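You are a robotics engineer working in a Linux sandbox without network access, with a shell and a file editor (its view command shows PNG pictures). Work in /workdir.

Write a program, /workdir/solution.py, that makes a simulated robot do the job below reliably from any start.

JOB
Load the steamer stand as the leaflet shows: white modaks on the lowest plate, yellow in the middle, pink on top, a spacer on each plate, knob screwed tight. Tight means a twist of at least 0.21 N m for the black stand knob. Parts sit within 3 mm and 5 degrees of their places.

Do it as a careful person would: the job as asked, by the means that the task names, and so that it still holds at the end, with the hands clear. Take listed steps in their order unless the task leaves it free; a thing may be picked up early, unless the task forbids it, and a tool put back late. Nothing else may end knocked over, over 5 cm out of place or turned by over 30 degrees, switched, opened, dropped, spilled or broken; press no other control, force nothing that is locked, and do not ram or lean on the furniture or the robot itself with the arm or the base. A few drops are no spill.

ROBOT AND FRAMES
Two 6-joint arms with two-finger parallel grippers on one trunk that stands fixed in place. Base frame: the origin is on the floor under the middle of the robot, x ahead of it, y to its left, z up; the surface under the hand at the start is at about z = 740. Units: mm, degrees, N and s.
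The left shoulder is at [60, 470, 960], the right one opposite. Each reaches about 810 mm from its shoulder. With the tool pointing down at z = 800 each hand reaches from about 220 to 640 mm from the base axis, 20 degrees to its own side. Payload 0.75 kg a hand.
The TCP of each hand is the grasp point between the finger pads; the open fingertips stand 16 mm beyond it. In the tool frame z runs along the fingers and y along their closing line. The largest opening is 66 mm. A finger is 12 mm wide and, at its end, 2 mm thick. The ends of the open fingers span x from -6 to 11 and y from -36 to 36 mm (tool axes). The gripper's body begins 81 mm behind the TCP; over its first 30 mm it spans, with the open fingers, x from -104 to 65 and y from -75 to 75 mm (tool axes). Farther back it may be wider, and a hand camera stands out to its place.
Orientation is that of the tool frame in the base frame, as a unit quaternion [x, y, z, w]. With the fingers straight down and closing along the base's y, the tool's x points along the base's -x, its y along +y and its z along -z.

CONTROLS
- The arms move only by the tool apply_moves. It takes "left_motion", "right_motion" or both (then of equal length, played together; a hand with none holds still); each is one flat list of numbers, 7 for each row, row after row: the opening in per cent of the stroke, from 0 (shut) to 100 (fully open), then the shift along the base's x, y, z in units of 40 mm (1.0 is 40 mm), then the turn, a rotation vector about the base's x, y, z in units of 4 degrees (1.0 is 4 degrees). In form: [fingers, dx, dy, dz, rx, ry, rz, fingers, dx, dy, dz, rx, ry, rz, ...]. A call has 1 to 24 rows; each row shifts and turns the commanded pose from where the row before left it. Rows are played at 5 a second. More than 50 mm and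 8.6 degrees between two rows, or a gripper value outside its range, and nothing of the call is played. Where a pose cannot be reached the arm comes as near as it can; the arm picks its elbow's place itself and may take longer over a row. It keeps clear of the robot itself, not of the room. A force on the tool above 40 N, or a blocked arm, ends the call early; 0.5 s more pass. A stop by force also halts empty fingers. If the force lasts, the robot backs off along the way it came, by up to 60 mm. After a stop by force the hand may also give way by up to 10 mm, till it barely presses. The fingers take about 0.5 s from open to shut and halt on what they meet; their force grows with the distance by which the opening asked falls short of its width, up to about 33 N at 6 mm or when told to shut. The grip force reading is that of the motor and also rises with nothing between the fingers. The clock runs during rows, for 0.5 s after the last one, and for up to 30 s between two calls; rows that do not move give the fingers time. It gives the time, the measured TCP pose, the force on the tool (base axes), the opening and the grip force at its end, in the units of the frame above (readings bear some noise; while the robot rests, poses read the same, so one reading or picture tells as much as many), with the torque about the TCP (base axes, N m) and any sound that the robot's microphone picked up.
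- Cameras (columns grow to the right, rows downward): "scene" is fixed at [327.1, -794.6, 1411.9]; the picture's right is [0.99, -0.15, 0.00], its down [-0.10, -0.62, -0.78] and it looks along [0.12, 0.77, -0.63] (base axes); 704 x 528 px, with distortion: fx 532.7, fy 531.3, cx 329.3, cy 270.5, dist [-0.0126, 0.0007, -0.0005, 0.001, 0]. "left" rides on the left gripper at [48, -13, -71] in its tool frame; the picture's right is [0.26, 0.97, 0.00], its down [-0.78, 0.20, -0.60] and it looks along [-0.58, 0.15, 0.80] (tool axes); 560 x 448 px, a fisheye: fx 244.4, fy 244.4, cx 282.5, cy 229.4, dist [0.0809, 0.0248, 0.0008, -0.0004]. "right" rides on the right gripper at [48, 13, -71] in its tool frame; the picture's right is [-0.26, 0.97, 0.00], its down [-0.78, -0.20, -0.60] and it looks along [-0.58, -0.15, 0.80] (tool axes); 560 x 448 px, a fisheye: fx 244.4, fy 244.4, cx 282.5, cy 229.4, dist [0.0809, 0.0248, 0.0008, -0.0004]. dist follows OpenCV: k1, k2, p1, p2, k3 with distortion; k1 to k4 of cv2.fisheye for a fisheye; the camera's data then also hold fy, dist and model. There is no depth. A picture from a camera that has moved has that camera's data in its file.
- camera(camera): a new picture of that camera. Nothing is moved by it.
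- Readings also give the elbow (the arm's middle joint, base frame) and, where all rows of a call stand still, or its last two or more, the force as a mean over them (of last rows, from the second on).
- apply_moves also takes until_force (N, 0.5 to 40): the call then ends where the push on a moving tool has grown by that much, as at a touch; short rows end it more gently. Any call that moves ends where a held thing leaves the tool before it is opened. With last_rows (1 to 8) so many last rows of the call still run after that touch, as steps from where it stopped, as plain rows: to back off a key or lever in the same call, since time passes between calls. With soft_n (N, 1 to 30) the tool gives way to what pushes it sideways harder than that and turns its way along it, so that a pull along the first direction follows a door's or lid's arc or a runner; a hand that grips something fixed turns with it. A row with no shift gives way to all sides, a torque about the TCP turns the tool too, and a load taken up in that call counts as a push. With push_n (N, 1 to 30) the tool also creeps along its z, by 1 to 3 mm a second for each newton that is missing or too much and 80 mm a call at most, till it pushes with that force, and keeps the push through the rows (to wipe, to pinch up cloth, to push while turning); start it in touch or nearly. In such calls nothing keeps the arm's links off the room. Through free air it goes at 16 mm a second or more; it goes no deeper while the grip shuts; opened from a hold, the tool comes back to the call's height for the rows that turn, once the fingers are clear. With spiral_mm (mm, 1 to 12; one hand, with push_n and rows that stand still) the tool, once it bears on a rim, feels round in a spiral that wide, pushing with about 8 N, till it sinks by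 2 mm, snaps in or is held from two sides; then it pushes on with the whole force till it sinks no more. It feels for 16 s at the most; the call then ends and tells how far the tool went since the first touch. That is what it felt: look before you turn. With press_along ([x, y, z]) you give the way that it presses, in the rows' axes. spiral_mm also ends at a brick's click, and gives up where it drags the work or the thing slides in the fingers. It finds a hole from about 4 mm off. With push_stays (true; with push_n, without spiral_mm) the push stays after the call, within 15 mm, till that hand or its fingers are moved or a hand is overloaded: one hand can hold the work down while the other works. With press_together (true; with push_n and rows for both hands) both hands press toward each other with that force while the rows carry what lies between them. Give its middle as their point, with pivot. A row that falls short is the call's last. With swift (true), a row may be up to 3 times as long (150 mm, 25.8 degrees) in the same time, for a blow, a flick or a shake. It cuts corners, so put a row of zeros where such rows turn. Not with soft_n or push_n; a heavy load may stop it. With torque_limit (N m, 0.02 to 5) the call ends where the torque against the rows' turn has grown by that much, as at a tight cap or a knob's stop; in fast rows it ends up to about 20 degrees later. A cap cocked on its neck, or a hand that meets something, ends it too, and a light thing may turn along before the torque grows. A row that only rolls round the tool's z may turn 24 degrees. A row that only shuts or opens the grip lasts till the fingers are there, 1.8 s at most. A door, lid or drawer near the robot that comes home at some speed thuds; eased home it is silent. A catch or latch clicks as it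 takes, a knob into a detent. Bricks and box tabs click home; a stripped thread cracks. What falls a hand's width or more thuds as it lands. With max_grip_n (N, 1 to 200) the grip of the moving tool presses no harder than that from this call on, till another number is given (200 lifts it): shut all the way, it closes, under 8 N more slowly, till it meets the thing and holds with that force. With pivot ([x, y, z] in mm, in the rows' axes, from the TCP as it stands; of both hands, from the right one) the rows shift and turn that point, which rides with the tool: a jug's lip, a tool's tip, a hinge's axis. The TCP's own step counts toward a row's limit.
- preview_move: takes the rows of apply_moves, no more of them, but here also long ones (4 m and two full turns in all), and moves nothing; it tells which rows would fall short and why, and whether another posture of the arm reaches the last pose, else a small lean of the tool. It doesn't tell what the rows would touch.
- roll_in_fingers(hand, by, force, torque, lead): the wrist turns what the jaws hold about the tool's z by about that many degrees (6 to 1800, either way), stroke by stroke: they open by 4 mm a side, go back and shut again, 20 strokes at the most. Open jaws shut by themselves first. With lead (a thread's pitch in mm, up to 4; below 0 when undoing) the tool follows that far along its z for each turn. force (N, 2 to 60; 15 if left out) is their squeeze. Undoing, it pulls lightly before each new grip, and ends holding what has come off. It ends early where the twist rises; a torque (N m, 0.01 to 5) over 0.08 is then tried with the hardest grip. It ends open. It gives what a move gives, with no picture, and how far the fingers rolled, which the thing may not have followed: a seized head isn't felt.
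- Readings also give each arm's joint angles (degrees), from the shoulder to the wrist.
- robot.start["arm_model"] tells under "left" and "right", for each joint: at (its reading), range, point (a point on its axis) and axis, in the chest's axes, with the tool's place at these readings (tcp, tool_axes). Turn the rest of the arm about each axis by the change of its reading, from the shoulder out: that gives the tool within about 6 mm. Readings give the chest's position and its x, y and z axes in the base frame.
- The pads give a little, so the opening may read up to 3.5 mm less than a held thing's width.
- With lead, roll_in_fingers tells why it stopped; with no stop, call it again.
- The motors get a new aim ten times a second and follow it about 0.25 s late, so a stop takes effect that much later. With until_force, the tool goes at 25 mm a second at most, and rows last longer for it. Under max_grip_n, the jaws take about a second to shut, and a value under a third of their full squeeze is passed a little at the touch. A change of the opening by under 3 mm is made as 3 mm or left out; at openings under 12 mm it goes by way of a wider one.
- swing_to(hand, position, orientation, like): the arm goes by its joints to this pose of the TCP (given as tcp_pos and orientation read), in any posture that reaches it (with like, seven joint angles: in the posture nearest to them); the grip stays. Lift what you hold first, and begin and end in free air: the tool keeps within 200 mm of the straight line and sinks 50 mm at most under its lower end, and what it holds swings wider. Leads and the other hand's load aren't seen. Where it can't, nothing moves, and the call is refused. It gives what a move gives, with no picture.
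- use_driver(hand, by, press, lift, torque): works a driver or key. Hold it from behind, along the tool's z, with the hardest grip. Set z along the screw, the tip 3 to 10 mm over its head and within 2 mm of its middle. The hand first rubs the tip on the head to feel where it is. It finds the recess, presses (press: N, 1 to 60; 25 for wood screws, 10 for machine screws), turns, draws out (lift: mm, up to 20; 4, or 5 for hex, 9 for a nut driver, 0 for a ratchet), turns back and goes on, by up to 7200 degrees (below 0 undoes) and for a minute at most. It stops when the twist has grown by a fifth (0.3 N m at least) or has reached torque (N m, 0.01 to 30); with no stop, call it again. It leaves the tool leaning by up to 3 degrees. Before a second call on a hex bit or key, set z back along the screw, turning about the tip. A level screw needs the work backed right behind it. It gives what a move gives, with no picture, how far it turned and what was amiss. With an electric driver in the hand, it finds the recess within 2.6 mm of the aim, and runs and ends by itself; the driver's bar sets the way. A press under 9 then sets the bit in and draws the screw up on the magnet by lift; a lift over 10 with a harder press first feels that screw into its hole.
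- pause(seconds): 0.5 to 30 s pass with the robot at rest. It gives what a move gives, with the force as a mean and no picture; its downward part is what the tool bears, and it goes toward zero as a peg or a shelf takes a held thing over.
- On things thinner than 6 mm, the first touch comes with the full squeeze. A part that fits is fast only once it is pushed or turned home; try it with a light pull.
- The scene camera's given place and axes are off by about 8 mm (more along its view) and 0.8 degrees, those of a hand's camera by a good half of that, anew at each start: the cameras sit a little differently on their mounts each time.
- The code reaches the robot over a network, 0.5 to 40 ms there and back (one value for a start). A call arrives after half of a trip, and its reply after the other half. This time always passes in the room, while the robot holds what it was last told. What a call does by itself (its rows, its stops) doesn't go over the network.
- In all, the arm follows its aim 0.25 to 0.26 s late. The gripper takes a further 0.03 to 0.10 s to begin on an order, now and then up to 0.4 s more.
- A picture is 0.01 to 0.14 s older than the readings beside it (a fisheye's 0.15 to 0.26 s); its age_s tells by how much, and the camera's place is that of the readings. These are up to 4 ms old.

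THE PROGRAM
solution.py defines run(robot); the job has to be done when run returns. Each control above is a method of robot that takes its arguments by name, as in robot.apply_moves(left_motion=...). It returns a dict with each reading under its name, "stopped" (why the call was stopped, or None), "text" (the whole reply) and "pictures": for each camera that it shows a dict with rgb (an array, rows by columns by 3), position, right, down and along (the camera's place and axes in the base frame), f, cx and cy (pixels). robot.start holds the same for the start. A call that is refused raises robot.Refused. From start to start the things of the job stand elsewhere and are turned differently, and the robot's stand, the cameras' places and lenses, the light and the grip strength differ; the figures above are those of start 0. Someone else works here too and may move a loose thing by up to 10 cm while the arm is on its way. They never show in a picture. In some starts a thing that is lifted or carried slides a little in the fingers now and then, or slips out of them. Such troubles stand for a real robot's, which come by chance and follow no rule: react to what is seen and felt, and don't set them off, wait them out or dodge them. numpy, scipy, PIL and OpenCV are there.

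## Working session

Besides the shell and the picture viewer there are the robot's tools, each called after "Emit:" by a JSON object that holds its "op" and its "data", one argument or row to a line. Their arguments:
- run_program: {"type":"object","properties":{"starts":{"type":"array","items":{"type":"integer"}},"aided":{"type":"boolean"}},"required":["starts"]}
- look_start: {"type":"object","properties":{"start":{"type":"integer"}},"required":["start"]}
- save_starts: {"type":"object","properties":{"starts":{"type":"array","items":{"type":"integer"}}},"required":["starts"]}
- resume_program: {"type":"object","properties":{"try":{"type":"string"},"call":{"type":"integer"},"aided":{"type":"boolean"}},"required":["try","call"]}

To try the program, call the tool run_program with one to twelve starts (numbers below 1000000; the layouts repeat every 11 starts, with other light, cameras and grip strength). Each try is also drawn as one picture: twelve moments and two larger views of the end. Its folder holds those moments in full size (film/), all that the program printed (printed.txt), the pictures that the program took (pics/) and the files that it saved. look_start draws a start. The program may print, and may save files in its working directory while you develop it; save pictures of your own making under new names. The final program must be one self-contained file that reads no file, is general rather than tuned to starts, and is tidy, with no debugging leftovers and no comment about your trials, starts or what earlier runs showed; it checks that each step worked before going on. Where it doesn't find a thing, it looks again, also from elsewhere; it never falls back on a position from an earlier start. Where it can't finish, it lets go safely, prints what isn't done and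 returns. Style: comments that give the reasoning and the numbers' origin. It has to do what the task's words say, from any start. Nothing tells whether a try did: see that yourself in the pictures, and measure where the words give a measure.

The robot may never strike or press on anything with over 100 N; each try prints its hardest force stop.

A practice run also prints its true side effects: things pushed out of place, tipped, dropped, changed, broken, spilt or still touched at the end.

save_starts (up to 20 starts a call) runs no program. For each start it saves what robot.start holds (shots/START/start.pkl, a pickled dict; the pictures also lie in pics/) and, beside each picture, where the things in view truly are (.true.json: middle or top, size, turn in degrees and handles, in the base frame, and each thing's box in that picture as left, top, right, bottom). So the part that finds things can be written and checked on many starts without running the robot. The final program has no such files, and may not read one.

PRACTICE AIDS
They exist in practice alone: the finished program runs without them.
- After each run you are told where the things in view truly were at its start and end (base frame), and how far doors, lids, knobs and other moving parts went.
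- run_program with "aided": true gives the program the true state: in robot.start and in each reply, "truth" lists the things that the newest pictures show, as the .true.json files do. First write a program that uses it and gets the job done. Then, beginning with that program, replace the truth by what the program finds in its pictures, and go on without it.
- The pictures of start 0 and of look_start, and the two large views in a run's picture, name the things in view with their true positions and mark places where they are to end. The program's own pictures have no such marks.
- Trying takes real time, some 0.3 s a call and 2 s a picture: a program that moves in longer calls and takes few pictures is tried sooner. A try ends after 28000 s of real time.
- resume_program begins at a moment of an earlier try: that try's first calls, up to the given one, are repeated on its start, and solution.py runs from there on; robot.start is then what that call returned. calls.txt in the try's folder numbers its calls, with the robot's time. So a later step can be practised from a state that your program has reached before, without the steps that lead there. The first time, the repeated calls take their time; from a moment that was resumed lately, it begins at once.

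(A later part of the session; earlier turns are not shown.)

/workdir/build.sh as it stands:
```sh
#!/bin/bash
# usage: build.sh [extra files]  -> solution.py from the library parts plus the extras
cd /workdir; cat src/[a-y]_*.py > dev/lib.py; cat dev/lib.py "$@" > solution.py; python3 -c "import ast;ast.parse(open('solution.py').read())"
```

```bash
cd /workdir && cat src/g_job.py src/h_run.py
```

```text
# ------------------------------------------------------------------- the job

class Grip:
    """How a part is taken: the place on its axis at height waist comes to the point pad of the
    tool, with the jaws that far open; shut with that force, they then read about width."""

    def __init__(self, waist, pad, opening, width, weight, force=200):
        self.waist, self.pad = waist * UP, np.array(pad, float)
        self.opening, self.width, self.weight, self.force = opening, width, weight, force

    def tcp(self, p, R):
        return p + self.waist - R @ self.pad


# Hub, spacer and knob are gripped from the side, at a slant that leaves the rod free above them.
# To be turned the knob has to lie on the tool's axis. A modak dents from 7 N on; it is taken by
# its belly and in the middle of the pads, lest they squeeze it out.
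SLANT = 52.
SLANTS = SLANT, 44.   # the steeper one reaches farther, but not far down the rod
GRIPS = {PLATE: Grip(14, (5.9, 0, 7.1), 38, 21, .1), SPACER: Grip(15, (5.9, 0, 7.1), 40, 21, .06),
         KNOB: Grip(15, (5.9, 0, 7.1), 50, 32, .02),
         **{kind: Grip(14.5, (2.5, 0, 8), 54, 33, .03, 5) for kind in MODAKS}}
TURNING = Grip(11, (0, 0, 10), 44, 32, 0)
KNOB_REST = ROD_TOP - 7   # the knob drops so far on the rod before its thread begins

# Here the left arm reaches the rod and the right one all four cups, which it does best when they
# lie to both sides of its line to the rod.
WORKPLACE = np.array([315., -22., TABLE])
CUP_YAW = bearing(WORKPLACE - SHOULDER['right']) + 46
TRAY_MARGIN = 66.   # the tray's corners lie up to 60 mm beyond its modaks
ASTRAY = 10.   # mm that the stand may be off that place
REACH = 720.   # farther from the left shoulder, the arm is too stretched for a good grip on a hub
HOVER = 48.    # a carried part clears the modaks' tips
NARROW = 47.   # the jaws' opening round a modak between its neighbours on a plate


def from_segment(p, a, b):
    return norm((p - a - np.clip((p - a) @ (b - a) / max((b - a) @ (b - a), 1), 0, 1) * (b - a))[:2])


def is_tight(twists):
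    """Whether readings, less the wrist's friction, prove the 0.21 N m asked for. A single one may be
    0.1 off. Where weak fingers slip or the stand turns along, more of them make up for the margin."""
    return any(sum(twist > least for twist in twists) >= n for n, least in ((2, .36), (4, .31), (12, .27)))


class Job(Room):

    def ways(self, arm, kind, p, tilts, columns, headings=range(0, 360, 10), rise=HOVER, opening=None):
        """(hardship, heading, tilt) of each workable way to hold a part at p, the easiest first.
        The camera's line of sight has to stay free like the hand itself. After a mishap a little
        chance is mixed in, so that the same way is not tried over and over."""
        grip, found = GRIPS[kind], []
        shape = hand_shape(arm.side, opening or grip.opening, np.linspace(arm.build.lens_p, grip.pad, 9)[:6])
        for heading, tilt in itertools.product(headings, tilts):
            R = pointing(heading, tilt)
            cost = hardship(arm, grip.tcp(p, R), R, rise, shape, columns)
            if cost < 1:
                aside = abs(wrap(heading - bearing(p - SHOULDER[arm.side])))
                found.append((cost + .02 * aside / 90 + self.whim * self.dice.random(), heading, tilt))
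        return sorted(found)

    def side_ways(self, thing):
        """The hub grips best on its flats, which lie every 30 degrees from between the cups."""
        headings = bearing(thing.R[:, 0]) + np.arange(15, 375, 30 if thing.kind is PLATE else 10)
        return self.ways(self.left, thing.kind, thing.p, SLANTS, self.columns(thing), headings)

    # ---- taking and setting down

    def sight(self, arm, thing, off):
        """Looks at a part that stands within off mm of where it is thought to be."""
        view = arm.look()
        fit = refit(view, thing.kind, thing.p, thing.R, spread(off, off, 1.5, .5, .5, 5), off + 3)
        if not fit:
            raise Trouble(f'the {thing.kind.name} is not where it was')
        thing.p, thing.R = fit.pose()
        return view

    def check_hold(self, arm):
        """Measures how the part lies in the fingers now. They flatten a modak from 37 mm on."""
        view, (p, R), kind = arm.look(), arm.pose(), arm.held.kind
        fit = refit(view, kind, p + R @ arm.hold[0], R @ arm.hold[1], spread(.8, .3, .8, 1.5, 2, 3, axes=R), 6,
                    R @ np.diag([1, min(arm.opening / 37, 1), 1]) @ R.T)
        if not fit or arm.opening < GRIPS[kind].width - 6:
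            raise Trouble(f'the {kind.name} is not in the fingers as it should be')
        arm.hold = fit.in_tool()
        return view

    def carried(self, arm):
        p, R = arm.pose()
        return p + R @ arm.hold[0]

    def holding(self, arm, p, R):
        """The tool pose near R at which the held part stands upright at p."""
        R = turn(np.cross(R @ arm.hold[1][:, 2], UP) / DEG) @ R
        return p - R @ arm.hold[0], R

    def take(self, arm, thing, R):
        grip = GRIPS[thing.kind]
        arm.fingers(grip.opening if thing in self.loose else NARROW, 3, max_grip_n=200)
        self.go(arm, grip.tcp(thing.p, R) + HOVER * UP, R)
        self.sight(arm, thing, 6)
        arm.line(grip.tcp(thing.p, R) + 5 * UP, R, 15)
        for _ in range(3):
            arm.settle(grip.tcp(thing.p, R), R, (1.2, 1.2, 1.2, 2.5), grip.pad, 4)
            self.sight(arm, thing, 1.5)
            miss = arm.miss(grip.tcp(thing.p, R), R, grip.pad)
            if norm(miss[:2]) < 2 and abs(miss[2]) < 2:
                break
        else:
            raise Trouble(f'the hand does not get to the {thing.kind.name}')
        if abs(arm.fingers(0, 7, max_grip_n=grip.force) - grip.width) > 5:
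            raise Trouble(f'the fingers did not shut on the {thing.kind.name}')
        p, R = arm.pose()
        arm.held, arm.hold, arm.payload = thing, ((thing.p - p) @ R * [1, 0, 1], R.T @ thing.R), grip.weight
        arm.origin = thing.p, R, self.loose if thing in self.loose else self.loaded
        arm.origin[2].remove(thing)
        arm.line(p + HOVER * UP, R, 15)
        self.check_hold(arm)

    def let_go(self, arm, where, opening):
        thing = arm.held
        thing.p, thing.R, thing.checked = self.carried(arm), arm.pose()[1] @ arm.hold[1], False
        where.append(thing)
        arm.held, arm.payload = None, 0.
        arm.fingers(opening, 5)
        return thing

    def free_place(self, arm, kind, near, keep_clear):
        """The bare place on the table that is nearest to near and easy to reach."""
        places = [np.array([x, y, TABLE]) for x in range(300, 760, 20) for y in range(-560, 580, 20)]
        for p in sorted(places, key=lambda p: norm(p - near)):
            if (norm((p - SHOULDER[arm.side])[:2]) < 640 and keep_clear(p, kind)
                    and all(norm((p - other.p)[:2]) > kind.radius + other.kind.radius + 14
                            for other in self.loose if other.p is not near)):
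                rim = p + ring(kind.radius + 8, 0, 24)
                bare = sample(self.bare, (rim[:, :2] - [axis[0] for axis in self.GRID]) / 5) > .5
                if np.all(bare | (norm((rim - near)[:, :2]) < kind.radius + 15)):
                    yield p

    def set_aside(self, thing, keep_clear):
        arm, kind, ups = self.left, thing.kind, self.side_ways(thing)
        if not ups:
            raise Trouble(f'the {kind.name} is out of reach')
        for p in self.free_place(arm, kind, thing.p, keep_clear):
            downs = self.ways(arm, kind, p, [ups[0][2]], self.columns(thing))
            if downs and downs[0][0] < .3 + self.whim:
                self.take(arm, thing, pointing(*ups[0][1:]))
                self.set_down(arm, p, pointing(*downs[0][1:]), self.loose)
                return self.park(arm)
        raise Trouble(f'there is no free place for the {kind.name}')

    def clear_way(self, keep_clear, kinds):
        for thing in [thing for thing in self.loose if thing.kind in kinds]:
            if not keep_clear(thing.p, thing.kind):
                self.set_aside(thing, keep_clear)

    def draw_in(self, plate, depth):
        """Draws a far plate within reach, with the shut fingers hooked behind its near rim. Their
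        aim lies depth mm under the plate's face, so that the soft arm presses on it."""
        arm, outward = self.left, at_height(plate.p - SHOULDER['left'], 0)
        pull, corner = unit(outward) * (REACH - 35) - outward, np.array([8.6, 0, 16])
        self.clear_way(lambda p, kind: from_segment(p, plate.p, plate.p + pull) > PLATE.radius + kind.radius + 8,
                       (SPACER, KNOB))

        def tcp(R, z):
            return plate.p + (PLATE.radius - 11) * unit(pull) + (PLATE_FACE + z) * UP - R @ corner

        shape, columns = hand_shape('left', 0), self.columns(plate)
        cost, R = min(((max(hardship(arm, tcp(R, 0) + k * pull, R, HOVER, shape, columns) for k in (0, .5, 1)), R)
                       for R in (pointing(bearing(outward) + swing, tilt)
                                 for swing in (0, -20, 20) for tilt in range(20, 50, 5))), key=lambda way: way[0])
        if cost > 1:
            raise Trouble('the plate is out of reach')
        arm.fingers(66, 3, max_grip_n=200)
        self.go(arm, tcp(R, HOVER), R)
        self.sight(arm, plate, 6)
        arm.fingers(0)
        arm.line(tcp(R, 8), R, 12)
        arm.sink(8 + depth)
        arm.line(tcp(R, -depth) + pull + 8 * unit(pull), R, 6, free=False)
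        plate.p = plate.p + pull
        arm.line(tcp(R, HOVER), R, 12, free=False)
        arm.fingers(66)
        self.search(arm)

    def fetch_plate(self):
        """Sees to it that a plate lies within reach."""
        def distance(plate):
            return norm((plate.p - SHOULDER['left'])[:2])

        for depth in 8, 11, 14:
            plate = min(self.find(self.left, PLATE), key=distance)
            if distance(plate) > REACH:
                self.draw_in(plate, depth)

    def set_down(self, arm, p, R, where):
        self.go(arm, *self.holding(arm, p + HOVER * UP, R), 15)
        arm.line(*self.holding(arm, p + 4 * UP, R), 15)
        arm.sink((arm.pose()[0] - self.holding(arm, p, R)[0])[2] + 1)
        thing = self.let_go(arm, where, GRIPS[arm.held.kind].opening)
        thing.p = at_height(thing.p, p[2])
        arm.line(arm.pose()[0] + HOVER * UP)
        self.sight(arm, thing, 6)

    def recover(self):
        """After a mishap: puts back what is still held, draws the hands clear and looks round. What
        has slipped out over its place on the stand counts as there till a look tells."""
        busy = [arm for arm in self.arms if arm.held or arm.pose()[0][2] < self.OVERVIEW_HEIGHT - 15]
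        for arm in busy:
            arm.payload *= bool(arm.held)
            rod = min((norm(((self.carried(arm) if arm.held else arm.pose()[0]) - stand.p)[:2])
                       for stand in self.all(STAND)), default=np.inf)
            if arm.held and arm.fingers(0, 3) < GRIPS[arm.held.kind].width - 6:
                self.let_go(arm, self.loaded if rod < (70 if arm.held.kind in MODAKS else 8) else [], NARROW)
            elif not arm.held:
                arm.fingers(max(arm.opening, NARROW))
            p = arm.pose()[0]
            arm.line(at_height(p, max(p[2] + 20, ROD_TOP + 50)) if rod < 25 else p + 40 * UP, speed=10, free=False)
            if arm.held:
                self.set_down(arm, *arm.origin)
            self.park(arm)
        for arm in busy or self.arms:
            self.search(arm)
            self.park(arm)

    # ---- the stand

    def beside_tray(self, p):
        """The place nearest to p, on its left, where the stand's foot is clear of the tray."""
        for shift in range(0, 300, 2):
            if all(norm((p + [0, shift, 0] - thing.p)[:2]) > STAND.radius + TRAY_MARGIN
                   for thing in self.loose if thing.kind in MODAKS and thing.p[1] < p[1] + 60):
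                break
        return p + [0, shift, 0]

    def rod_grip(self, stand, track):
        """The arm that slides the stand along the track most easily, and its pose for a place of the
        stand and a distance short of the rod. A low grip is the steadiest; a high and flat one
        reaches farther and clears the robot's base."""
        def pose(arm, rise, tilt, swing, p, back=0.):
            heading = bearing(p - SHOULDER[arm.side]) + swing
            return at_height(p, BOSS_TOP + rise) - (back + 2) * toward(heading), pointing(heading, tilt)

        columns, shapes, found = self.columns(stand), {arm: hand_shape(arm.side, 66) for arm in self.arms}, []
        for way in itertools.product(self.arms, (32, 75, 120), (44, SLANT, 60, 68), range(-60, 61, 10)):
            arm, rise, tilt, _ = way
            cost = max(hardship(arm, *pose(*way, p, back), 0, shapes[arm], columns) for p in track for back in (0, 50))
            if cost < 1:
                found.append((cost + rise / 150 + abs(tilt - SLANT) / 80 + self.whim * self.dice.random(), way))
        if not found:
            raise Trouble('the stand is out of reach')
        way = min(found, key=lambda item: item[0])[1]
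        return way[0], functools.partial(pose, *way)

    def bring_stand(self):
        """Clears its way, then slides the stand by its rod to where both arms reach it."""
        stand, goal = self.find(self.right, STAND)[0], self.beside_tray(WORKPLACE)
        if norm(stand.p - goal) < ASTRAY - 3:
            return
        track = [stand.p] + [self.beside_tray(p) for p in np.linspace(stand.p, goal, 7)[1:]]

        def keep_clear(p, kind):
            return (min(from_segment(p, a, b) for a, b in zip(track, track[1:])) > STAND.radius + kind.radius + 12
                    and norm((p - goal)[:2]) > PLATE.radius + kind.radius + 25)

        self.clear_way(keep_clear, (PLATE, SPACER, KNOB))
        arm, pose = self.rod_grip(stand, track)
        arm.fingers(66, 3, max_grip_n=200)
        vantage = next(filter(None, (self.vantage(arm, stand.p, far, 0, 25, 0) for far in (230, 290, 350))), None)
        if vantage:
            self.go(arm, *vantage)
            self.sight(arm, stand, 6)
        self.go(arm, *pose(stand.p, 50), 15)
        arm.line(*pose(stand.p), 15)
        if abs(arm.fingers(0, 6) - 2 * ROD_RADIUS) > 3:
            raise Trouble('the fingers did not shut on the rod')
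        # The hand bears most of the weight, yet trails its aim under the foot's friction; what is
        # missing is added next time.
        p, R = pose(stand.p)
        rod, lead, arm.payload = at_height(stand.p - p, 0) @ R, np.zeros(3), .5
        arm.follow(arm.paced([arm.q] + [arm.joints(*pose(p)) for p in track[1:]], 8), False)
        for tries in range(8, -1, -1):
            p, R = arm.pose()
            stand.p = at_height(p + R @ rod, TABLE)
            if norm(goal - stand.p) < 3.5 or not tries:
                break
            lead += .7 * (goal - stand.p)
            arm.line(*pose(goal + lead), 8, free=False)
< truncated lines 292-352 >
... wiggle)
            if self.carried(arm)[2] < entered:
                self.check_hold(arm)
                if self.carried(arm)[2] < entered + 1 and norm((self.carried(arm) - rod)[:2]) < 7:
                    return
            arm.sink(self.carried(arm)[2] - ROD_TOP - 15)
            self.check_hold(arm)
        raise Trouble(f'the {arm.held.kind.name} does not go on the rod')

    def put_on_rod(self, kind):
        arm, seat, options = self.left, KNOB_REST if kind is KNOB else self.seat(), []
        if kind is PLATE:
            self.fetch_plate()
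        self.find(arm, kind)
        stand = self.find(arm, STAND)[0]
        columns = [[*stand.p[:2], ROD_RADIUS, ROD_TOP]] + self.columns(
            stand, *(thing for thing in self.loaded if thing.kind not in MODAKS))
        downs = self.ways(arm, kind, at_height(stand.p, seat), SLANTS, columns, range(0, 360, 5), ROD_TOP + 25 - seat)
        downs = [way for way in downs for R in [pointing(*way[1:])]
                 if all(strain(arm.build.joints(p, R)) < 1.5 for p in self.rod_views(R))]
        for thing in self.all(kind):
            for (cost, heading, tilt), (more, final, same) in itertools.product(self.side_ways(thing), downs):
                askew = wrap(bearing(thing.R[:, 0]) + final - heading - CUP_YAW, 90) if kind is PLATE else 0
                if tilt == same:
                    options.append((cost + more + (askew / 12) ** 2 + norm(thing.p - stand.p) / 1000
                                    + (SLANT - tilt) / 80, thing, pointing(heading, tilt), pointing(final, tilt)))
        if not options:
            raise Trouble(f'no {kind.name} is within reach')
        _, thing, up, R = min(options, key=lambda option: option[0])
        rod = self.locate_rod(R)
        if not self.loaded and norm(rod - self.beside_tray(WORKPLACE)) > ASTRAY:
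            raise Trouble('the stand is not in its place')
        self.take(arm, thing, up)

        def at(z):
            return self.holding(arm, at_height(rod, z), R)

        def place():
            return self.carried(arm)

        self.go(arm, *at(ROD_TOP + 25))
        self.enter(arm, rod, R)
        rod = place()
        if kind is not KNOB:
            arm.line(*at(max(ROD_TOP - 60, seat + 4)), 10, free=False)
            self.check_hold(arm)
            arm.line(*at(seat + 4), 12, free=False)
        # Friction on the rod holds the soft arm back; the last millimetres the part slides alone.
        arm.line(*at(seat - 3), 4, free=False)
        if place()[2] > seat + 4:
            arm.sink(10, 1.)
        if place()[2] > seat + 8:
            raise Trouble(f'the {kind.name} sticks on the rod')
        self.let_go(arm, self.loaded, GRIPS[kind].opening)
        arm.line(arm.pose()[0] - 50 * R[:, 2] + 20 * UP, R)
        self.see_seated(thing)

    def see_seated(self, thing):
        p = at_height(self.all(STAND)[0].p, KNOB_REST if thing.kind is KNOB else self.seat() - thing.kind.height)
        fit = refit(self.left.look(), thing.kind, p, rz(bearing(thing.R[:, 0])), spread(3, 3, 1.5, .5, .5, 8), 8)
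        if fit and abs(fit.pose()[0][2] - p[2]) < 4:
            (thing.p, thing.R), thing.checked = fit.pose(), True
        return thing.checked

    def thread(self, kind, level):
        """Sees to it that the part of this kind and level sits on the rod."""
        if not self.loaded:
            self.bring_stand()
        if self.count(kind) < level:
            self.put_on_rod(kind)
        thing = self.loaded[-1]
        for swing in 0, 25, -25:
            if not thing.checked:
                p = at_height(self.all(STAND)[0].p, self.seat() + 45)
                heading = bearing(p - SHOULDER['left']) + swing
                self.go(self.left, p - 40 * toward(heading), pointing(heading, 35), 15)
                self.see_seated(thing)
        if not thing.checked:
            self.loaded.pop()
            raise Trouble(f'the {kind.name} does not sit on the rod')
        if kind is not PLATE:
            self.park(self.left)

    # ---- modaks

    def top_plate(self):
        return [thing for thing in self.loaded if thing.kind is PLATE][-1]

    def see_plate(self, view, off):
        """Measures the top plate anew; the stand and what lies on the plate go along."""
        plate = self.top_plate()
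        fit = refit(view, PLATE, plate.p, plate.R, spread(off, off, off, .7, .7, off), off + 3)
        if not fit or fit.holes < 8:
            other = refit(view, PLATE, *seek_plate(view, plate.p, plate.R), spread(2, 2, 2, .7, .7, 2), 4)
            fit = other if other and other.holes >= 8 else fit
        if not fit:
            raise Trouble('the plate is not where it was')
        p, R = fit.pose()
        for thing in self.all(STAND) + self.loaded:
            if thing.kind not in MODAKS and thing is not plate:
                thing.p = at_height(p, thing.p[2])
            elif thing.p[2] > plate.p[2]:
                thing.p = p + R @ ((thing.p - plate.p) @ plate.R)
        plate.p, plate.R = p, R

    def cup_error(self, modak, cup):
        plate = self.top_plate()
        return norm(((modak.p - plate.p) @ plate.R - cup)[:2])

    def modak_ways(self, kind, p, without, opening):
        """For each tilt of the hand, the easiest way to hold a modak at p."""
        plate = self.top_plate()
        below = [thing for thing in self.loaded if thing.kind is PLATE or thing.p[2] < plate.p[2]]
        return {tilt: way for tilt in (-10, 0, 10, 20, 30, 40) for way in self.ways(
            self.right, kind, p, [tilt], self.columns(*without, *below), range(0, 360, 6), HOVER, opening)[:1]}

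    def modak_move(self, kind, placed, slack):
        """The next modak to carry, the hand's turn at both ends, and its cup. The hand keeps its
        tilt, so that the modak stays upright; far ones on the tray need much tilt, which the rod
        allows at two cups only. So all four are shared out at once, and one that is placed already
        may have to make way. The far cups come first."""
        plate = self.top_plate()
        wanted = len(CUPS) - len(placed)
        things = placed + (self.find(self.right, kind, wanted) if wanted else [])
        cups = sorted(CUPS, key=lambda cup: -norm(plate.p + plate.R @ cup - SHOULDER['right']))
        sitting = [[thing for thing in placed if self.cup_error(thing, cup) < 2 * kind.radius] for cup in cups]
        ups = [self.modak_ways(kind, thing.p, [thing], NARROW if thing in placed else None) for thing in things]
        downs = [self.modak_ways(kind, plate.p + plate.R @ cup, there, NARROW) for cup, there in zip(cups, sitting)]
        costs, moves = np.full((len(cups), len(things)), 9.), {}
        for (i, cup), (k, thing) in itertools.product(enumerate(cups), enumerate(things)):
            if thing in placed and self.cup_error(thing, cup) < slack:
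                costs[i, k] = -1
                continue
            for tilt in ups[k].keys() & downs[i].keys():
                cost = ups[k][tilt][0] + downs[i][tilt][0] + tilt / 400 + (thing not in sitting[i])
                if cost < costs[i, k]:
                    costs[i, k] = cost
                    if sitting[i] in ([], [thing]):
                        moves[i, k] = thing, pointing(*ups[k][tilt][1:]), pointing(*downs[i][tilt][1:]), cup
        for pair in zip(*linear_sum_assignment(costs)):
            if pair in moves:
                return moves[pair]
        raise Trouble(f'no {kind.name} is within reach')

    def see_modak(self, view, thing, off):
        """Measures a modak on the top plate, which the same view has just measured."""
        plate = self.top_plate()
        p = plate.p + plate.R @ at_height((thing.p - plate.p) @ plate.R, PLATE_FACE)
        fit = refit(view, thing.kind, p, plate.R, spread(off, off, .2, .3, .3, 10, axes=plate.R), off + 2)
        if fit and fit.share > .35 and fit.seen > .7:
            thing.p, thing.R = fit.pose()
            thing.checked = True
        return thing.checked

    def carry_modak(self, thing, up, R, cup):
        arm, plate = self.right, self.top_plate()

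        def at(rise):
            return self.holding(arm, plate.p + plate.R @ cup + rise * UP, R)

        self.take(arm, thing, up)
        self.go(arm, *at(HOVER), 15)
        self.see_plate(self.check_hold(arm), 4)
        arm.line(*at(6), 12)
        with contextlib.suppress(Trouble):   # from so near, too much may be hidden
            self.see_plate(self.check_hold(arm), 1.5)
        arm.settle(*at(2.5), (.7, 1.2, 1.5, 3), arm.hold[0], 6)
        arm.nudge(*at(0), (.7, 1.2, 1.5, 3), arm.hold[0], False)
        self.let_go(arm, self.loaded, NARROW)
        arm.line(arm.pose()[0] + HOVER * UP, R, 15)
        view = arm.look()
        self.see_plate(view, 2)
        self.see_modak(view, thing, 3)

    def check_modak(self, thing):
        """Looks for a modak on the plate from up to three sides, and forgets it if it is not there."""
        arm = self.right
        arm.fingers(66, 3)
        for _, heading, tilt in sorted(self.modak_ways(thing.kind, thing.p, [thing], None).values())[:3]:
            R = pointing(heading, tilt)
            self.go(arm, GRIPS[thing.kind].tcp(thing.p, R) + HOVER * UP, R, 15)
            view = arm.look()
            self.see_plate(view, 4)
            if self.see_modak(view, thing, 3) or self.see_modak(view, thing, 15):
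                return
        self.loaded.remove(thing)
        raise Trouble(f'a {thing.kind.name} is not in its cup')

    def fill(self, kind):
        """Fills the cups of the top plate and mends what sits askew. The slack keeps clear of the
        3 mm that are allowed by more than a measurement may be off."""
        for slack in [2.] * 8 + [2.5] * 6:
            placed = [thing for thing in self.loaded if thing.kind is kind]
            for thing in placed:
                if not thing.checked:
                    self.check_modak(thing)
            if all(any(self.cup_error(thing, cup) < slack for thing in placed) for cup in CUPS):
                return self.park(self.right)
            self.carry_modak(*self.modak_move(kind, placed, slack))
        raise Trouble(f'a {kind.name} does not stay in its place')

    # ---- the knob

    def over_rod(self):
        """The right hand's turn for work on the knob: upright, with its last joint in mid range."""
        return pointing(bearing(self.top_plate().p - SHOULDER['right']), 0)

    def knob_height(self):
        """How far the knob is above the top spacer, seen from above it."""
        arm, plate, R = self.right, self.top_plate(), self.over_rod()
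        self.go(arm, at_height(plate.p, ROD_TOP + 45), R, 12)
        view, seat = arm.look(), PLATE.height + SPACER.height
        self.see_plate(view, 5)
        fit = refit(view, KNOB, plate.p + plate.R @ [0, 0, seat + 4], plate.R, spread(.2, .2, 6, .3, .3, .3), 8)
        if not fit:
            self.loaded.pop()
            raise Trouble('the knob is not on the rod')
        return ((fit.pose()[0] - plate.p) @ plate.R)[2] - seat

    def stroke(self, friction, twists):
        """Grips the knob and turns it by 300 degrees, till it is tight or till the fingers slip, and
        adds to the twists read. On the spacer they grow by about .01 N m a degree, so a long step
        from a loose knob cannot overdo it. The shoulder presses a little, which keeps the stand from
        turning along."""
        arm = self.right
        width = arm.fingers(0, 5)
        if abs(width - TURNING.width) > 4:
            raise Trouble('the fingers did not shut on the knob')
        stance = arm.q - arm.sag(arm.q)
        while arm.q[5] < 145 and arm.opening > width - 2 and not is_tight(twists):
            step = 25 if twists and max(twists[-3:]) < .12 else 5
            twists.append(arm.roll(min(arm.q[5] + step, 150), 8, stance + [0, .7, 0, 0, 0, 0]) - friction)
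        arm.roll(arm.q[5], 8, stance)
        arm.fingers(TURNING.opening, 3)

    def tighten(self):
        """The last joint turns the knob while the others hold their place: roll_in_fingers lets the
        soft arm sink with each stroke. The grip is low enough for the knob's whole way down. Rolling
        back with open fingers tells how much of a twist reading is the wrist's own friction."""
        arm, R, frictions, twists = self.right, self.over_rod(), [], []
        arm.fingers(TURNING.opening, 3, max_grip_n=200)
        self.knob_height()
        p = TURNING.tcp(at_height(self.top_plate().p, self.seat() - KNOB.height + 2), R)
        arm.line(p + 5 * UP, R, 12)

        def centre(*tolerances):
            if not any(arm.settle(p, rz(-arm.miss(p, R)[5]) @ R, each, TURNING.pad, 4) for each in tolerances):
                raise Trouble('the hand does not get to the knob')

        while not is_tight(twists):
            if len(frictions) > 15:   # twice as many strokes as the thread needs
                raise Trouble('the knob does not get tight')
            centre((3, 8, 3, 20))
            frictions.append(-arm.roll(-150, 20, arm.q - arm.sag(arm.q)))
            centre((1, 2, 1, 20), (2.5, 3, 2, 20))
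            self.stroke(np.median(frictions), twists)
        arm.line(arm.pose()[0] + 35 * UP, speed=12, free=False)
        if self.knob_height() > 3.5:
            raise Trouble('the knob is stuck above the spacer')
        self.park(arm)

    def screw_knob(self):
        self.thread(KNOB, 1)
        self.tighten()

    # ---- the whole job

    def attempt(self, step, *arguments):
        """Each step goes by what is known to be done, so it can be taken up again after a mishap."""
        for tries in range(10):
            self.whim = .1 * max(tries - 1, 0)
            try:
                if tries:
                    self.recover()
                return step(*arguments)
            except Trouble as trouble:
                last = trouble
        raise last

    def give_up(self):
        """Leaves the hands empty and clear, as far as that can be done without dropping anything."""
        for _ in range(3):
            try:
                return self.recover()
            except Trouble as trouble:
                print(f'While letting go: {trouble}.')

    def steps(self):
        """What is to do, in the leaflet's order."""
        yield 'looking round', self.survey
        for level, kind in enumerate(MODAKS, 1):
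            yield f'plate {level}', self.thread, PLATE, level
            yield f'spacer {level}', self.thread, SPACER, level
            yield f'the {kind.name}s', self.fill, kind
        yield 'the knob', self.screw_knob


def run(robot):
    job = Job(robot)
    steps = list(job.steps())
    for done, (name, step, *arguments) in enumerate(steps):
        try:
            job.attempt(step, *arguments)
        except Trouble as trouble:
            job.give_up()
            print(f'Stopped at {name}: {trouble}.')
            print('Not done:', ', '.join(left[0] for left in steps[done:]))
            return
    print('The stand is loaded and its knob is tight.')
```

```bash
cd /workdir && ./build.sh && wc -l solution.py && md5sum solution.py && grep -n "open(\|pickle\|truth\|import" solution.py
```

```text
1954 solution.py
b12a882ca12a5d44c2eba9adf446c4d9  solution.py
10:import contextlib
11:import functools
12:import heapq
13:import itertools
14:import time
16:import cv2
17:import numpy as np
18:from scipy.linalg import block_diag
19:from scipy.ndimage import map_coordinates
20:from scipy.optimize import linear_sum_assignment
21:from scipy.spatial.transform import Rotation
```

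Emit:
{"op": "run_program", "data": {
  "starts": [51,52,53,54,55,56]
}}

```text
start 51: the program ran to its end; ended at 1598 s after 792 calls; force stops 0; side effects: none; picture: runs/033_start51/film.png
truly, at the start (base frame, mm): steamer stand foot middle [530.0, 35.0, 840.0], turned -88.0 degrees; steamer plate middle [422.0, 212.0, 750.0], turned -93.0 degrees; brass spacer middle [340.0, 478.0, 756.0], turned 19.0 degrees; white modak middle [344.0, -287.0, 764.0], turned -23.0 degrees; white modak middle [362.0, -144.0, 764.0], turned -97.0 degrees; white modak middle [576.0, -172.0, 764.0], turned -124.0 degrees; white modak middle [567.0, -243.0, 764.0], turned -87.0 degrees; steamer plate middle [686.0, 221.0, 750.0], turned -87.0 degrees; brass spacer middle [606.0, 418.0, 756.0], turned -158.0 degrees; yellow modak middle [558.0, -314.0, 764.0], turned -50.0 degrees; yellow modak middle [496.0, -234.0, 764.0], turned 162.0 degrees; yellow modak middle [415.0, -296.0, 764.0], turned 88.0 degrees; yellow modak middle [505.0, -162.0, 764.0], turned 125.0 degrees; steamer plate middle [741.0, 465.0, 750.0], turned 13.0 degrees; brass spacer middle [486.0, 395.0, 756.0], turned -65.0 degrees; pink modak middle [434.0, -153.0, 764.0], turned 14.0 degrees
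truly, at the end (base frame, mm): steamer stand foot middle [311.0, -18.0, 840.0], turned -112.0 degrees; steamer plate middle [310.0, -18.0, 780.0], turned 149.0 degrees; brass spacer middle [310.0, -18.0, 910.0], turned -161.0 degrees; white modak middle [262.0, -30.0, 794.0], turned 121.0 degrees; white modak middle [323.0, -66.0, 794.0], turned -94.0 degrees; steamer plate middle [311.0, -18.0, 832.0], turned 150.0 degrees; yellow modak middle [263.0, -30.0, 846.0], turned -66.0 degrees; yellow modak middle [323.0, -66.0, 846.0], turned 135.0 degrees; yellow modak middle [360.0, -7.0, 846.0], turned -73.0 degrees; steamer plate middle [311.0, -17.0, 884.0], turned -31.0 degrees; pink modak middle [298.0, 30.0, 897.0], turned -113.0 degrees; pink modak middle [263.0, -28.0, 897.0], turned 38.0 degrees; pink modak middle [323.0, -67.0, 897.0], turned -85.0 degrees; pink modak middle [359.0, -5.0, 897.0], turned 100.0 degrees; black stand knob middle [311.0, -18.0, 939.0], turned -14.0 degrees; steel tray with a banana leaf middle [460.0, -229.0, 744.0], turned -97.0 degrees
The stand is loaded and its knob is tight.

start 52: the program ran to its end; ended at 1798 s after 863 calls; force stops 0; side effects: none; picture: runs/033_start52/film.png
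truly, at the start (base frame, mm): steamer stand foot middle [621.0, -119.0, 840.0], turned 1.0 degrees; steamer plate middle [392.0, -23.0, 750.0], turned -89.0 degrees; brass spacer middle [447.0, 168.0, 756.0], turned 138.0 degrees; white modak middle [457.0, -507.0, 764.0], turned -4.0 degrees; white modak middle [426.0, -366.0, 764.0], turned -78.0 degrees; white modak middle [637.0, -320.0, 764.0], turned -105.0 degrees; white modak middle [652.0, -390.0, 764.0], turned -68.0 degrees; steamer plate middle [647.0, 86.0, 750.0], turned -58.0 degrees; brass spacer middle [519.0, 255.0, 756.0], turned 109.0 degrees; yellow modak middle [668.0, -461.0, 764.0], turned -31.0 degrees; yellow modak middle [582.0, -406.0, 764.0], turned -179.0 degrees; yellow modak middle [527.0, -492.0, 764.0], turned 107.0 degrees; yellow modak middle [566.0, -335.0, 764.0], turned 144.0 degrees; steamer plate middle [653.0, 331.0, 750.0], turned -93.0 degrees; brass spacer middle [370.0, 227.0, 756.0], turned -160.0 degrees; pink modak middle [496.0, -351.0, 764.0], turned 33.0 degrees
truly, at the end (base frame, mm): steamer stand foot middle [322.0, -14.0, 840.0], turned 25.0 degrees; steamer plate middle [322.0, -14.0, 832.0], turned -118.0 degrees; white modak middle [274.0, -27.0, 794.0], turned -166.0 degrees; white modak middle [308.0, 35.0, 794.0], turned -48.0 degrees; white modak middle [336.0, -62.0, 794.0], turned 40.0 degrees; steamer plate middle [322.0, -14.0, 884.0], turned -120.0 degrees; brass spacer middle [321.0, -14.0, 910.0], turned 142.0 degrees; yellow modak middle [306.0, 35.0, 846.0], turned -85.0 degrees; yellow modak middle [275.0, -28.0, 846.0], turned -64.0 degrees; yellow modak middle [338.0, -61.0, 846.0], turned 36.0 degrees; steamer plate middle [322.0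, -14.0, 780.0], turned 151.0 degrees; pink modak middle [308.0, 34.0, 898.0], turned 70.0 degrees; pink modak middle [492.0, -422.0, 764.0], turned 71.0 degrees; pink modak middle [370.0, 1.0, 898.0], turned 153.0 degrees; pink modak middle [426.0, -437.0, 764.0], turned -39.0 degrees; black stand knob middle [444.0, 235.0, 753.0], turned -116.0 degrees
Stopped at the pink modaks: the plate is not where it was.
Not done: the pink modaks, the knob

start 53: the program ran to its end; ended at 1474 s after 738 calls; force stops 0; side effects: none; picture: runs/033_start53/film.png
truly, at the start (base frame, mm): steamer stand foot middle [620.0, -84.0, 840.0], turned -124.0 degrees; steamer plate middle [462.0, 125.0, 750.0], turned -81.0 degrees; brass spacer middle [448.0, 333.0, 756.0], turned 11.0 degrees; white modak middle [455.0, -406.0, 764.0], turned -12.0 degrees; white modak middle [446.0, -262.0, 764.0], turned -86.0 degrees; white modak middle [661.0, -248.0, 764.0], turned -113.0 degrees; white modak middle [666.0, -319.0, 764.0], turned -76.0 degrees; steamer plate middle [680.0, 135.0, 750.0], turned -70.0 degrees; brass spacer middle [497.0, 328.0, 756.0], turned -142.0 degrees; yellow modak middle [671.0, -391.0, 764.0], turned -39.0 degrees; yellow modak middle [594.0, -324.0, 764.0], turned 173.0 degrees; yellow modak middle [527.0, -401.0, 764.0], turned 99.0 degrees; yellow modak middle [590.0, -252.0, 764.0], turned 136.0 degrees; steamer plate middle [717.0, 355.0, 750.0], turned -49.0 degrees; brass spacer middle [390.0, 396.0, 756.0], turned -150.0 degrees; pink modak middle [518.0, -257.0, 764.0], turned 25.0 degrees
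truly, at the end (base frame, mm): steamer stand foot middle [307.0, -19.0, 840.0], turned -99.0 degrees; steamer plate middle [307.0, -20.0, 780.0], turned -121.0 degrees; white modak middle [259.0, -32.0, 794.0], turned 129.0 degrees; white modak middle [294.0, 29.0, 794.0], turned -57.0 degrees; white modak middle [319.0, -68.0, 794.0], turned -7.0 degrees; steamer plate middle [306.0, -19.0, 832.0], turned -122.0 degrees; brass spacer middle [306.0, -19.0, 910.0], turned -173.0 degrees; yellow modak middle [317.0, -67.0, 846.0], turned 14.0 degrees; yellow modak middle [295.0, 28.0, 846.0], turned -153.0 degrees; yellow modak middle [355.0, -7.0, 846.0], turned 92.0 degrees; yellow modak middle [258.0, -30.0, 846.0], turned 119.0 degrees; steamer plate middle [307.0, -18.0, 884.0], turned -122.0 degrees; pink modak middle [257.0, -29.0, 897.0], turned 24.0 degrees; pink modak middle [296.0, 30.0, 897.0], turned -64.0 degrees; pink modak middle [317.0, -68.0, 897.0], turned -127.0 degrees; pink modak middle [355.0, -7.0, 897.0], turned 124.0 degrees
The stand is loaded and its knob is tight.

start 54: the program ran to its end; ended at 1676 s after 857 calls; force stops 0; side effects: none; picture: runs/033_start54/film.png
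truly, at the start (base frame, mm): steamer stand foot middle [391.0, -32.0, 840.0], turned 78.0 degrees; steamer plate middle [457.0, 196.0, 750.0], turned -83.0 degrees; brass spacer middle [506.0, 377.0, 756.0], turned -31.0 degrees; white modak middle [465.0, -369.0, 764.0], turned -14.0 degrees; white modak middle [462.0, -225.0, 764.0], turned -88.0 degrees; white modak middle [677.0, -220.0, 764.0], turned -115.0 degrees; white modak middle [679.0, -292.0, 764.0], turned -78.0 degrees; steamer plate middle [687.0, 168.0, 750.0], turned -81.0 degrees; brass spacer middle [481.0, 427.0, 756.0], turned -110.0 degrees; yellow modak middle [681.0, -363.0, 764.0], turned -41.0 degrees; yellow modak middle [607.0, -293.0, 764.0], turned 171.0 degrees; yellow modak middle [537.0, -367.0, 764.0], turned 97.0 degrees; yellow modak middle [605.0, -221.0, 764.0], turned 134.0 degrees; steamer plate middle [682.0, 405.0, 750.0], turned -36.0 degrees; brass spacer middle [310.0, 202.0, 756.0], turned -57.0 degrees; pink modak middle [533.0, -223.0, 764.0], turned 23.0 degrees
truly, at the end (base frame, mm): steamer stand foot middle [311.0, -26.0, 840.0], turned 69.0 degrees; steamer plate middle [311.0, -26.0, 780.0], turned 150.0 degrees; brass spacer middle [311.0, -26.0, 910.0], turned -56.0 degrees; white modak middle [264.0, -39.0, 794.0], turned 67.0 degrees; white modak middle [324.0, -74.0, 794.0], turned -16.0 degrees; steamer plate middle [311.0, -26.0, 832.0], turned -122.0 degrees; yellow modak middle [322.0, -75.0, 846.0], turned -165.0 degrees; yellow modak middle [262.0, -38.0, 846.0], turned -145.0 degrees; yellow modak middle [361.0, -14.0, 846.0], turned -77.0 degrees; steamer plate middle [311.0, -26.0, 884.0], turned -33.0 degrees; pink modak middle [300.0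, 23.0, 897.0], turned -9.0 degrees; pink modak middle [359.0, -15.0, 897.0], turned -121.0 degrees; pink modak middle [321.0, -74.0, 897.0], turned 56.0 degrees; pink modak middle [262.0, -36.0, 897.0], turned -52.0 degrees; black stand knob middle [311.0, -26.0, 939.0], turned 4.0 degrees; steel tray with a banana leaf middle [571.0, -294.0, 744.0], turned -88.0 degrees
The stand is loaded and its knob is tight.

start 55: the program ran to its end; ended at 1543 s after 788 calls; force stops 0; side effects: none; picture: runs/033_start55/film.png
truly, at the start (base frame, mm): steamer stand foot middle [551.0, -63.0, 840.0], turned -96.0 degrees; steamer plate middle [435.0, 147.0, 750.0], turned -78.0 degrees; brass spacer middle [369.0, 281.0, 756.0], turned -13.0 degrees; white modak middle [387.0, -437.0, 764.0], turned 1.0 degrees; white modak middle [345.0, -299.0, 764.0], turned -73.0 degrees; white modak middle [551.0, -236.0, 764.0], turned -100.0 degrees; white modak middle [573.0, -305.0, 764.0], turned -63.0 degrees; steamer plate middle [692.0, 129.0, 750.0], turned -85.0 degrees; brass spacer middle [506.0, 394.0, 756.0], turned 106.0 degrees; yellow modak middle [594.0, -374.0, 764.0], turned -26.0 degrees; yellow modak middle [504.0, -326.0, 764.0], turned -174.0 degrees; yellow modak middle [456.0, -416.0, 764.0], turned 112.0 degrees; yellow modak middle [483.0, -257.0, 764.0], turned 149.0 degrees; steamer plate middle [681.0, 376.0, 750.0], turned 145.0 degrees; brass spacer middle [302.0, 220.0, 756.0], turned 136.0 degrees; pink modak middle [414.0, -278.0, 764.0], turned 38.0 degrees
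truly, at the end (base frame, mm): steamer stand foot middle [317.0, -23.0, 840.0], turned -79.0 degrees; steamer plate middle [317.0, -23.0, 780.0], turned 150.0 degrees; white modak middle [269.0, -35.0, 794.0], turned -167.0 degrees; white modak middle [329.0, -72.0, 794.0], turned 149.0 degrees; steamer plate middle [317.0, -23.0, 884.0], turned -35.0 degrees; brass spacer middle [317.0, -23.0, 910.0], turned 146.0 degrees; yellow modak middle [333.0, -70.0, 846.0], turned 68.0 degrees; yellow modak middle [269.0, -40.0, 846.0], turned -80.0 degrees; steamer plate middle [317.0, -23.0, 832.0], turned 63.0 degrees; pink modak middle [368.0, -13.0, 897.0], turned -167.0 degrees; pink modak middle [268.0, -30.0, 897.0], turned 74.0 degrees; pink modak middle [308.0, 28.0, 897.0], turned 126.0 degrees; pink modak middle [326.0, -71.0, 897.0], turned 48.0 degrees; black stand knob middle [317.0, -23.0, 939.0], turned -75.0 degrees; steel tray with a banana leaf middle [469.0, -336.0, 744.0], turned -73.0 degrees
The stand is loaded and its knob is tight.

start 56: the program ran to its end; ended at 1523 s after 769 calls; force stops 0; side effects: none; picture: runs/033_start56/film.png
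truly, at the start (base frame, mm): steamer stand foot middle [581.0, -140.0, 840.0], turned -92.0 degrees; steamer plate middle [461.0, 67.0, 750.0], turned -101.0 degrees; brass spacer middle [468.0, 220.0, 756.0], turned 160.0 degrees; white modak middle [446.0, -463.0, 764.0], turned -15.0 degrees; white modak middle [443.0, -319.0, 764.0], turned -89.0 degrees; white modak middle [659.0, -315.0, 764.0], turned -116.0 degrees; white modak middle [660.0, -387.0, 764.0], turned -79.0 degrees; steamer plate middle [671.0, 102.0, 750.0], turned -78.0 degrees; brass spacer middle [377.0, 275.0, 756.0], turned -149.0 degrees; yellow modak middle [662.0, -459.0, 764.0], turned -42.0 degrees; yellow modak middle [588.0, -389.0, 764.0], turned 170.0 degrees; yellow modak middle [518.0, -462.0, 764.0], turned 96.0 degrees; yellow modak middle [587.0, -317.0, 764.0], turned 133.0 degrees; steamer plate middle [666.0, 368.0, 750.0], turned 107.0 degrees; brass spacer middle [519.0, 235.0, 756.0], turned 156.0 degrees; pink modak middle [515.0, -318.0, 764.0], turned 22.0 degrees
truly, at the end (base frame, mm): steamer stand foot middle [314.0, -22.0, 840.0], turned -60.0 degrees; steamer plate middle [314.0, -22.0, 780.0], turned -124.0 degrees; white modak middle [267.0, -31.0, 794.0], turned -171.0 degrees; white modak middle [325.0, -69.0, 794.0], turned 11.0 degrees; steamer plate middle [315.0, -22.0, 884.0], turned -124.0 degrees; brass spacer middle [315.0, -22.0, 910.0], turned -116.0 degrees; yellow modak middle [266.0, -32.0, 846.0], turned 32.0 degrees; yellow modak middle [325.0, -72.0, 846.0], turned -180.0 degrees; steamer plate middle [314.0, -22.0, 832.0], turned 56.0 degrees; pink modak middle [307.0, 27.0, 897.0], turned -87.0 degrees; pink modak middle [266.0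, -33.0, 897.0], turned 70.0 degrees; pink modak middle [364.0, -14.0, 897.0], turned -10.0 degrees; pink modak middle [324.0, -72.0, 897.0], turned 37.0 degrees; black stand knob middle [314.0, -22.0, 939.0], turned -166.0 degrees; steel tray with a banana leaf middle [552.0, -389.0, 744.0], turned -89.0 degrees
The stand is loaded and its knob is tight.
```

```bash
cd /workdir && ls runs/033_start52 && ls runs/033_start52/pics | grep png | tail -50 | tr '\n' ' ' && tail -130 runs/033_start52/calls.txt | cut -c1-110 | head -60; cat dev/show.py
```

```text
calls.txt
film
film.png
pics
printed.txt
solution.py
743_right.png 746_right.png 748_right.png 753_right.png 758_right.png 761_right.png 764_right.png 767_right.png 776_right.png 780_right.png 782_right.png 784_right.png 786_right.png 791_right.png 795_right.png 798_right.png 801_right.png 810_right.png 814_right.png 816_right.png 818_right.png 820_right.png 825_right.png 829_right.png 832_right.png 836_right.png 845_right.png 849_right.png 851_right.png 853_right.png 855_right.png 860_right.png 863_right.png 866_right.png 869_right.png 879_right.png 883_right.png 885_right.png 887_right.png 889_right.png 895_right.png 898_right.png 901_right.png 905_right.png 907_right.png 913_right.png 921_right.png 923_right.png 925_right.png 927_right.png 734 1522.6 s apply_moves
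735 1523.0 s camera
736 1528.4 s apply_moves
737 1531.9 s apply_moves
738 1532.3 s camera
739 1533.7 s apply_moves
740 1536.7 s apply_moves
741 1542.0 s apply_moves
742 1545.5 s apply_moves
743 1548.3 s apply_moves
744 1550.0 s apply_moves
745 1551.5 s apply_moves
746 1553.8 s apply_moves
747 1554.2 s camera
748 1558.0 s apply_moves
749 1558.7 s swing_to
750 1560.0 s apply_moves
751 1560.4 s camera
752 1563.8 s apply_moves
753 1564.2 s camera
754 1567.9 s apply_moves
755 1568.3 s camera
756 1571.5 s apply_moves
757 1572.0 s camera
758 1576.9 s apply_moves
759 1577.6 s swing_to
760 1579.3 s apply_moves
761 1583.0 s apply_moves
762 1583.5 s camera
763 1586.2 s apply_moves
764 1587.9 s apply_moves
765 1589.2 s apply_moves
766 1589.6 s camera
767 1591.6 s apply_moves
768 1594.3 s apply_moves
769 1594.7 s camera
770 1600.2 s apply_moves
771 1602.5 s apply_moves
772 1602.9 s camera
773 1604.3 s apply_moves
774 1607.2 s apply_moves
775 1612.6 s apply_moves
776 1614.9 s apply_moves
777 1617.4 s apply_moves
778 1619.2 s apply_moves
779 1620.7 s apply_moves
780 1623.0 s apply_moves
781 1623.4 s camera
782 1627.3 s apply_moves
783 1628.0 s swing_to
784 1629.3 s apply_moves
785 1629.8 s camera
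786 1633.1 s apply_moves
787 1633.5 s camera
788 1637.2 s apply_moves
789 1637.7 s camera
790 1640.8 s apply_moves
791 1641.2 s camera
792 1646.3 s apply_moves
793 1647.0 s swing_to
import sys; sys.path.insert(0,'/workdir/dev')
from util import *
def show(cases, w=100):
    ims=[]
    for run,n in cases:
        L,F=runlog(run)
        for f in [f for f in F if f[0]==n and (f[1] is not PLATE or not any(g[0]==n and g[1] is not PLATE for g in F))][:1]:
            v=getview(run,n); kind=f[1]
            if kind is PLATE: fit=refit(v,*f[1:6])
            elif kind in MODAKS:
                R=v.build.tool(v.q)[1]; fit=fit_modak(v,*f[1:6],R@np.diag([1,min(v.opening/37,1) if 'hold' in f[6] else 1,1])@R.T)
            else: fit=fit_solid(v,*f[1:6])
            p,R=fit.pose() if fit else f[2:4]
            print(run,n,f[6],kind.name,p-f[2],fit and (fit.holes if kind is PLATE else np.array([fit.seen,fit.share,fit.fill])),'balance',v.build.balance)
            c=v.project(p+kind.middle); W=280 if kind is PLATE else w; H=int(W*.8); c=np.clip(c,[W,H],[560-W,448-H]); box=(int(c[0])-W,int(c[1])-H,int(c[0])+W,int(c[1])+H); k=200/W
            im=zoom(v.rgb.clip(0,255).astype(np.uint8),box,k)
            X=np.vstack([HOLES]) if kind is PLATE else silhouette(v,kind,p,R)[0]
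            dots(im,v.project(X@R.T+p),box,k,(255,0,0),1); ims.append(im)
            ims.append(zoom(np.repeat(v.colours[kind.colour][...,None]*255,3,2).astype(np.uint8),box,k))
    grid([cv2.resize(i,(400,320)) for i in ims],4)
if __name__=='__main__':
    cases=[]; 
    for a in sys.argv[1:]:
        if '_' in a: run=a
        else: cases.append((run,int(a)))
    show(cases)
```

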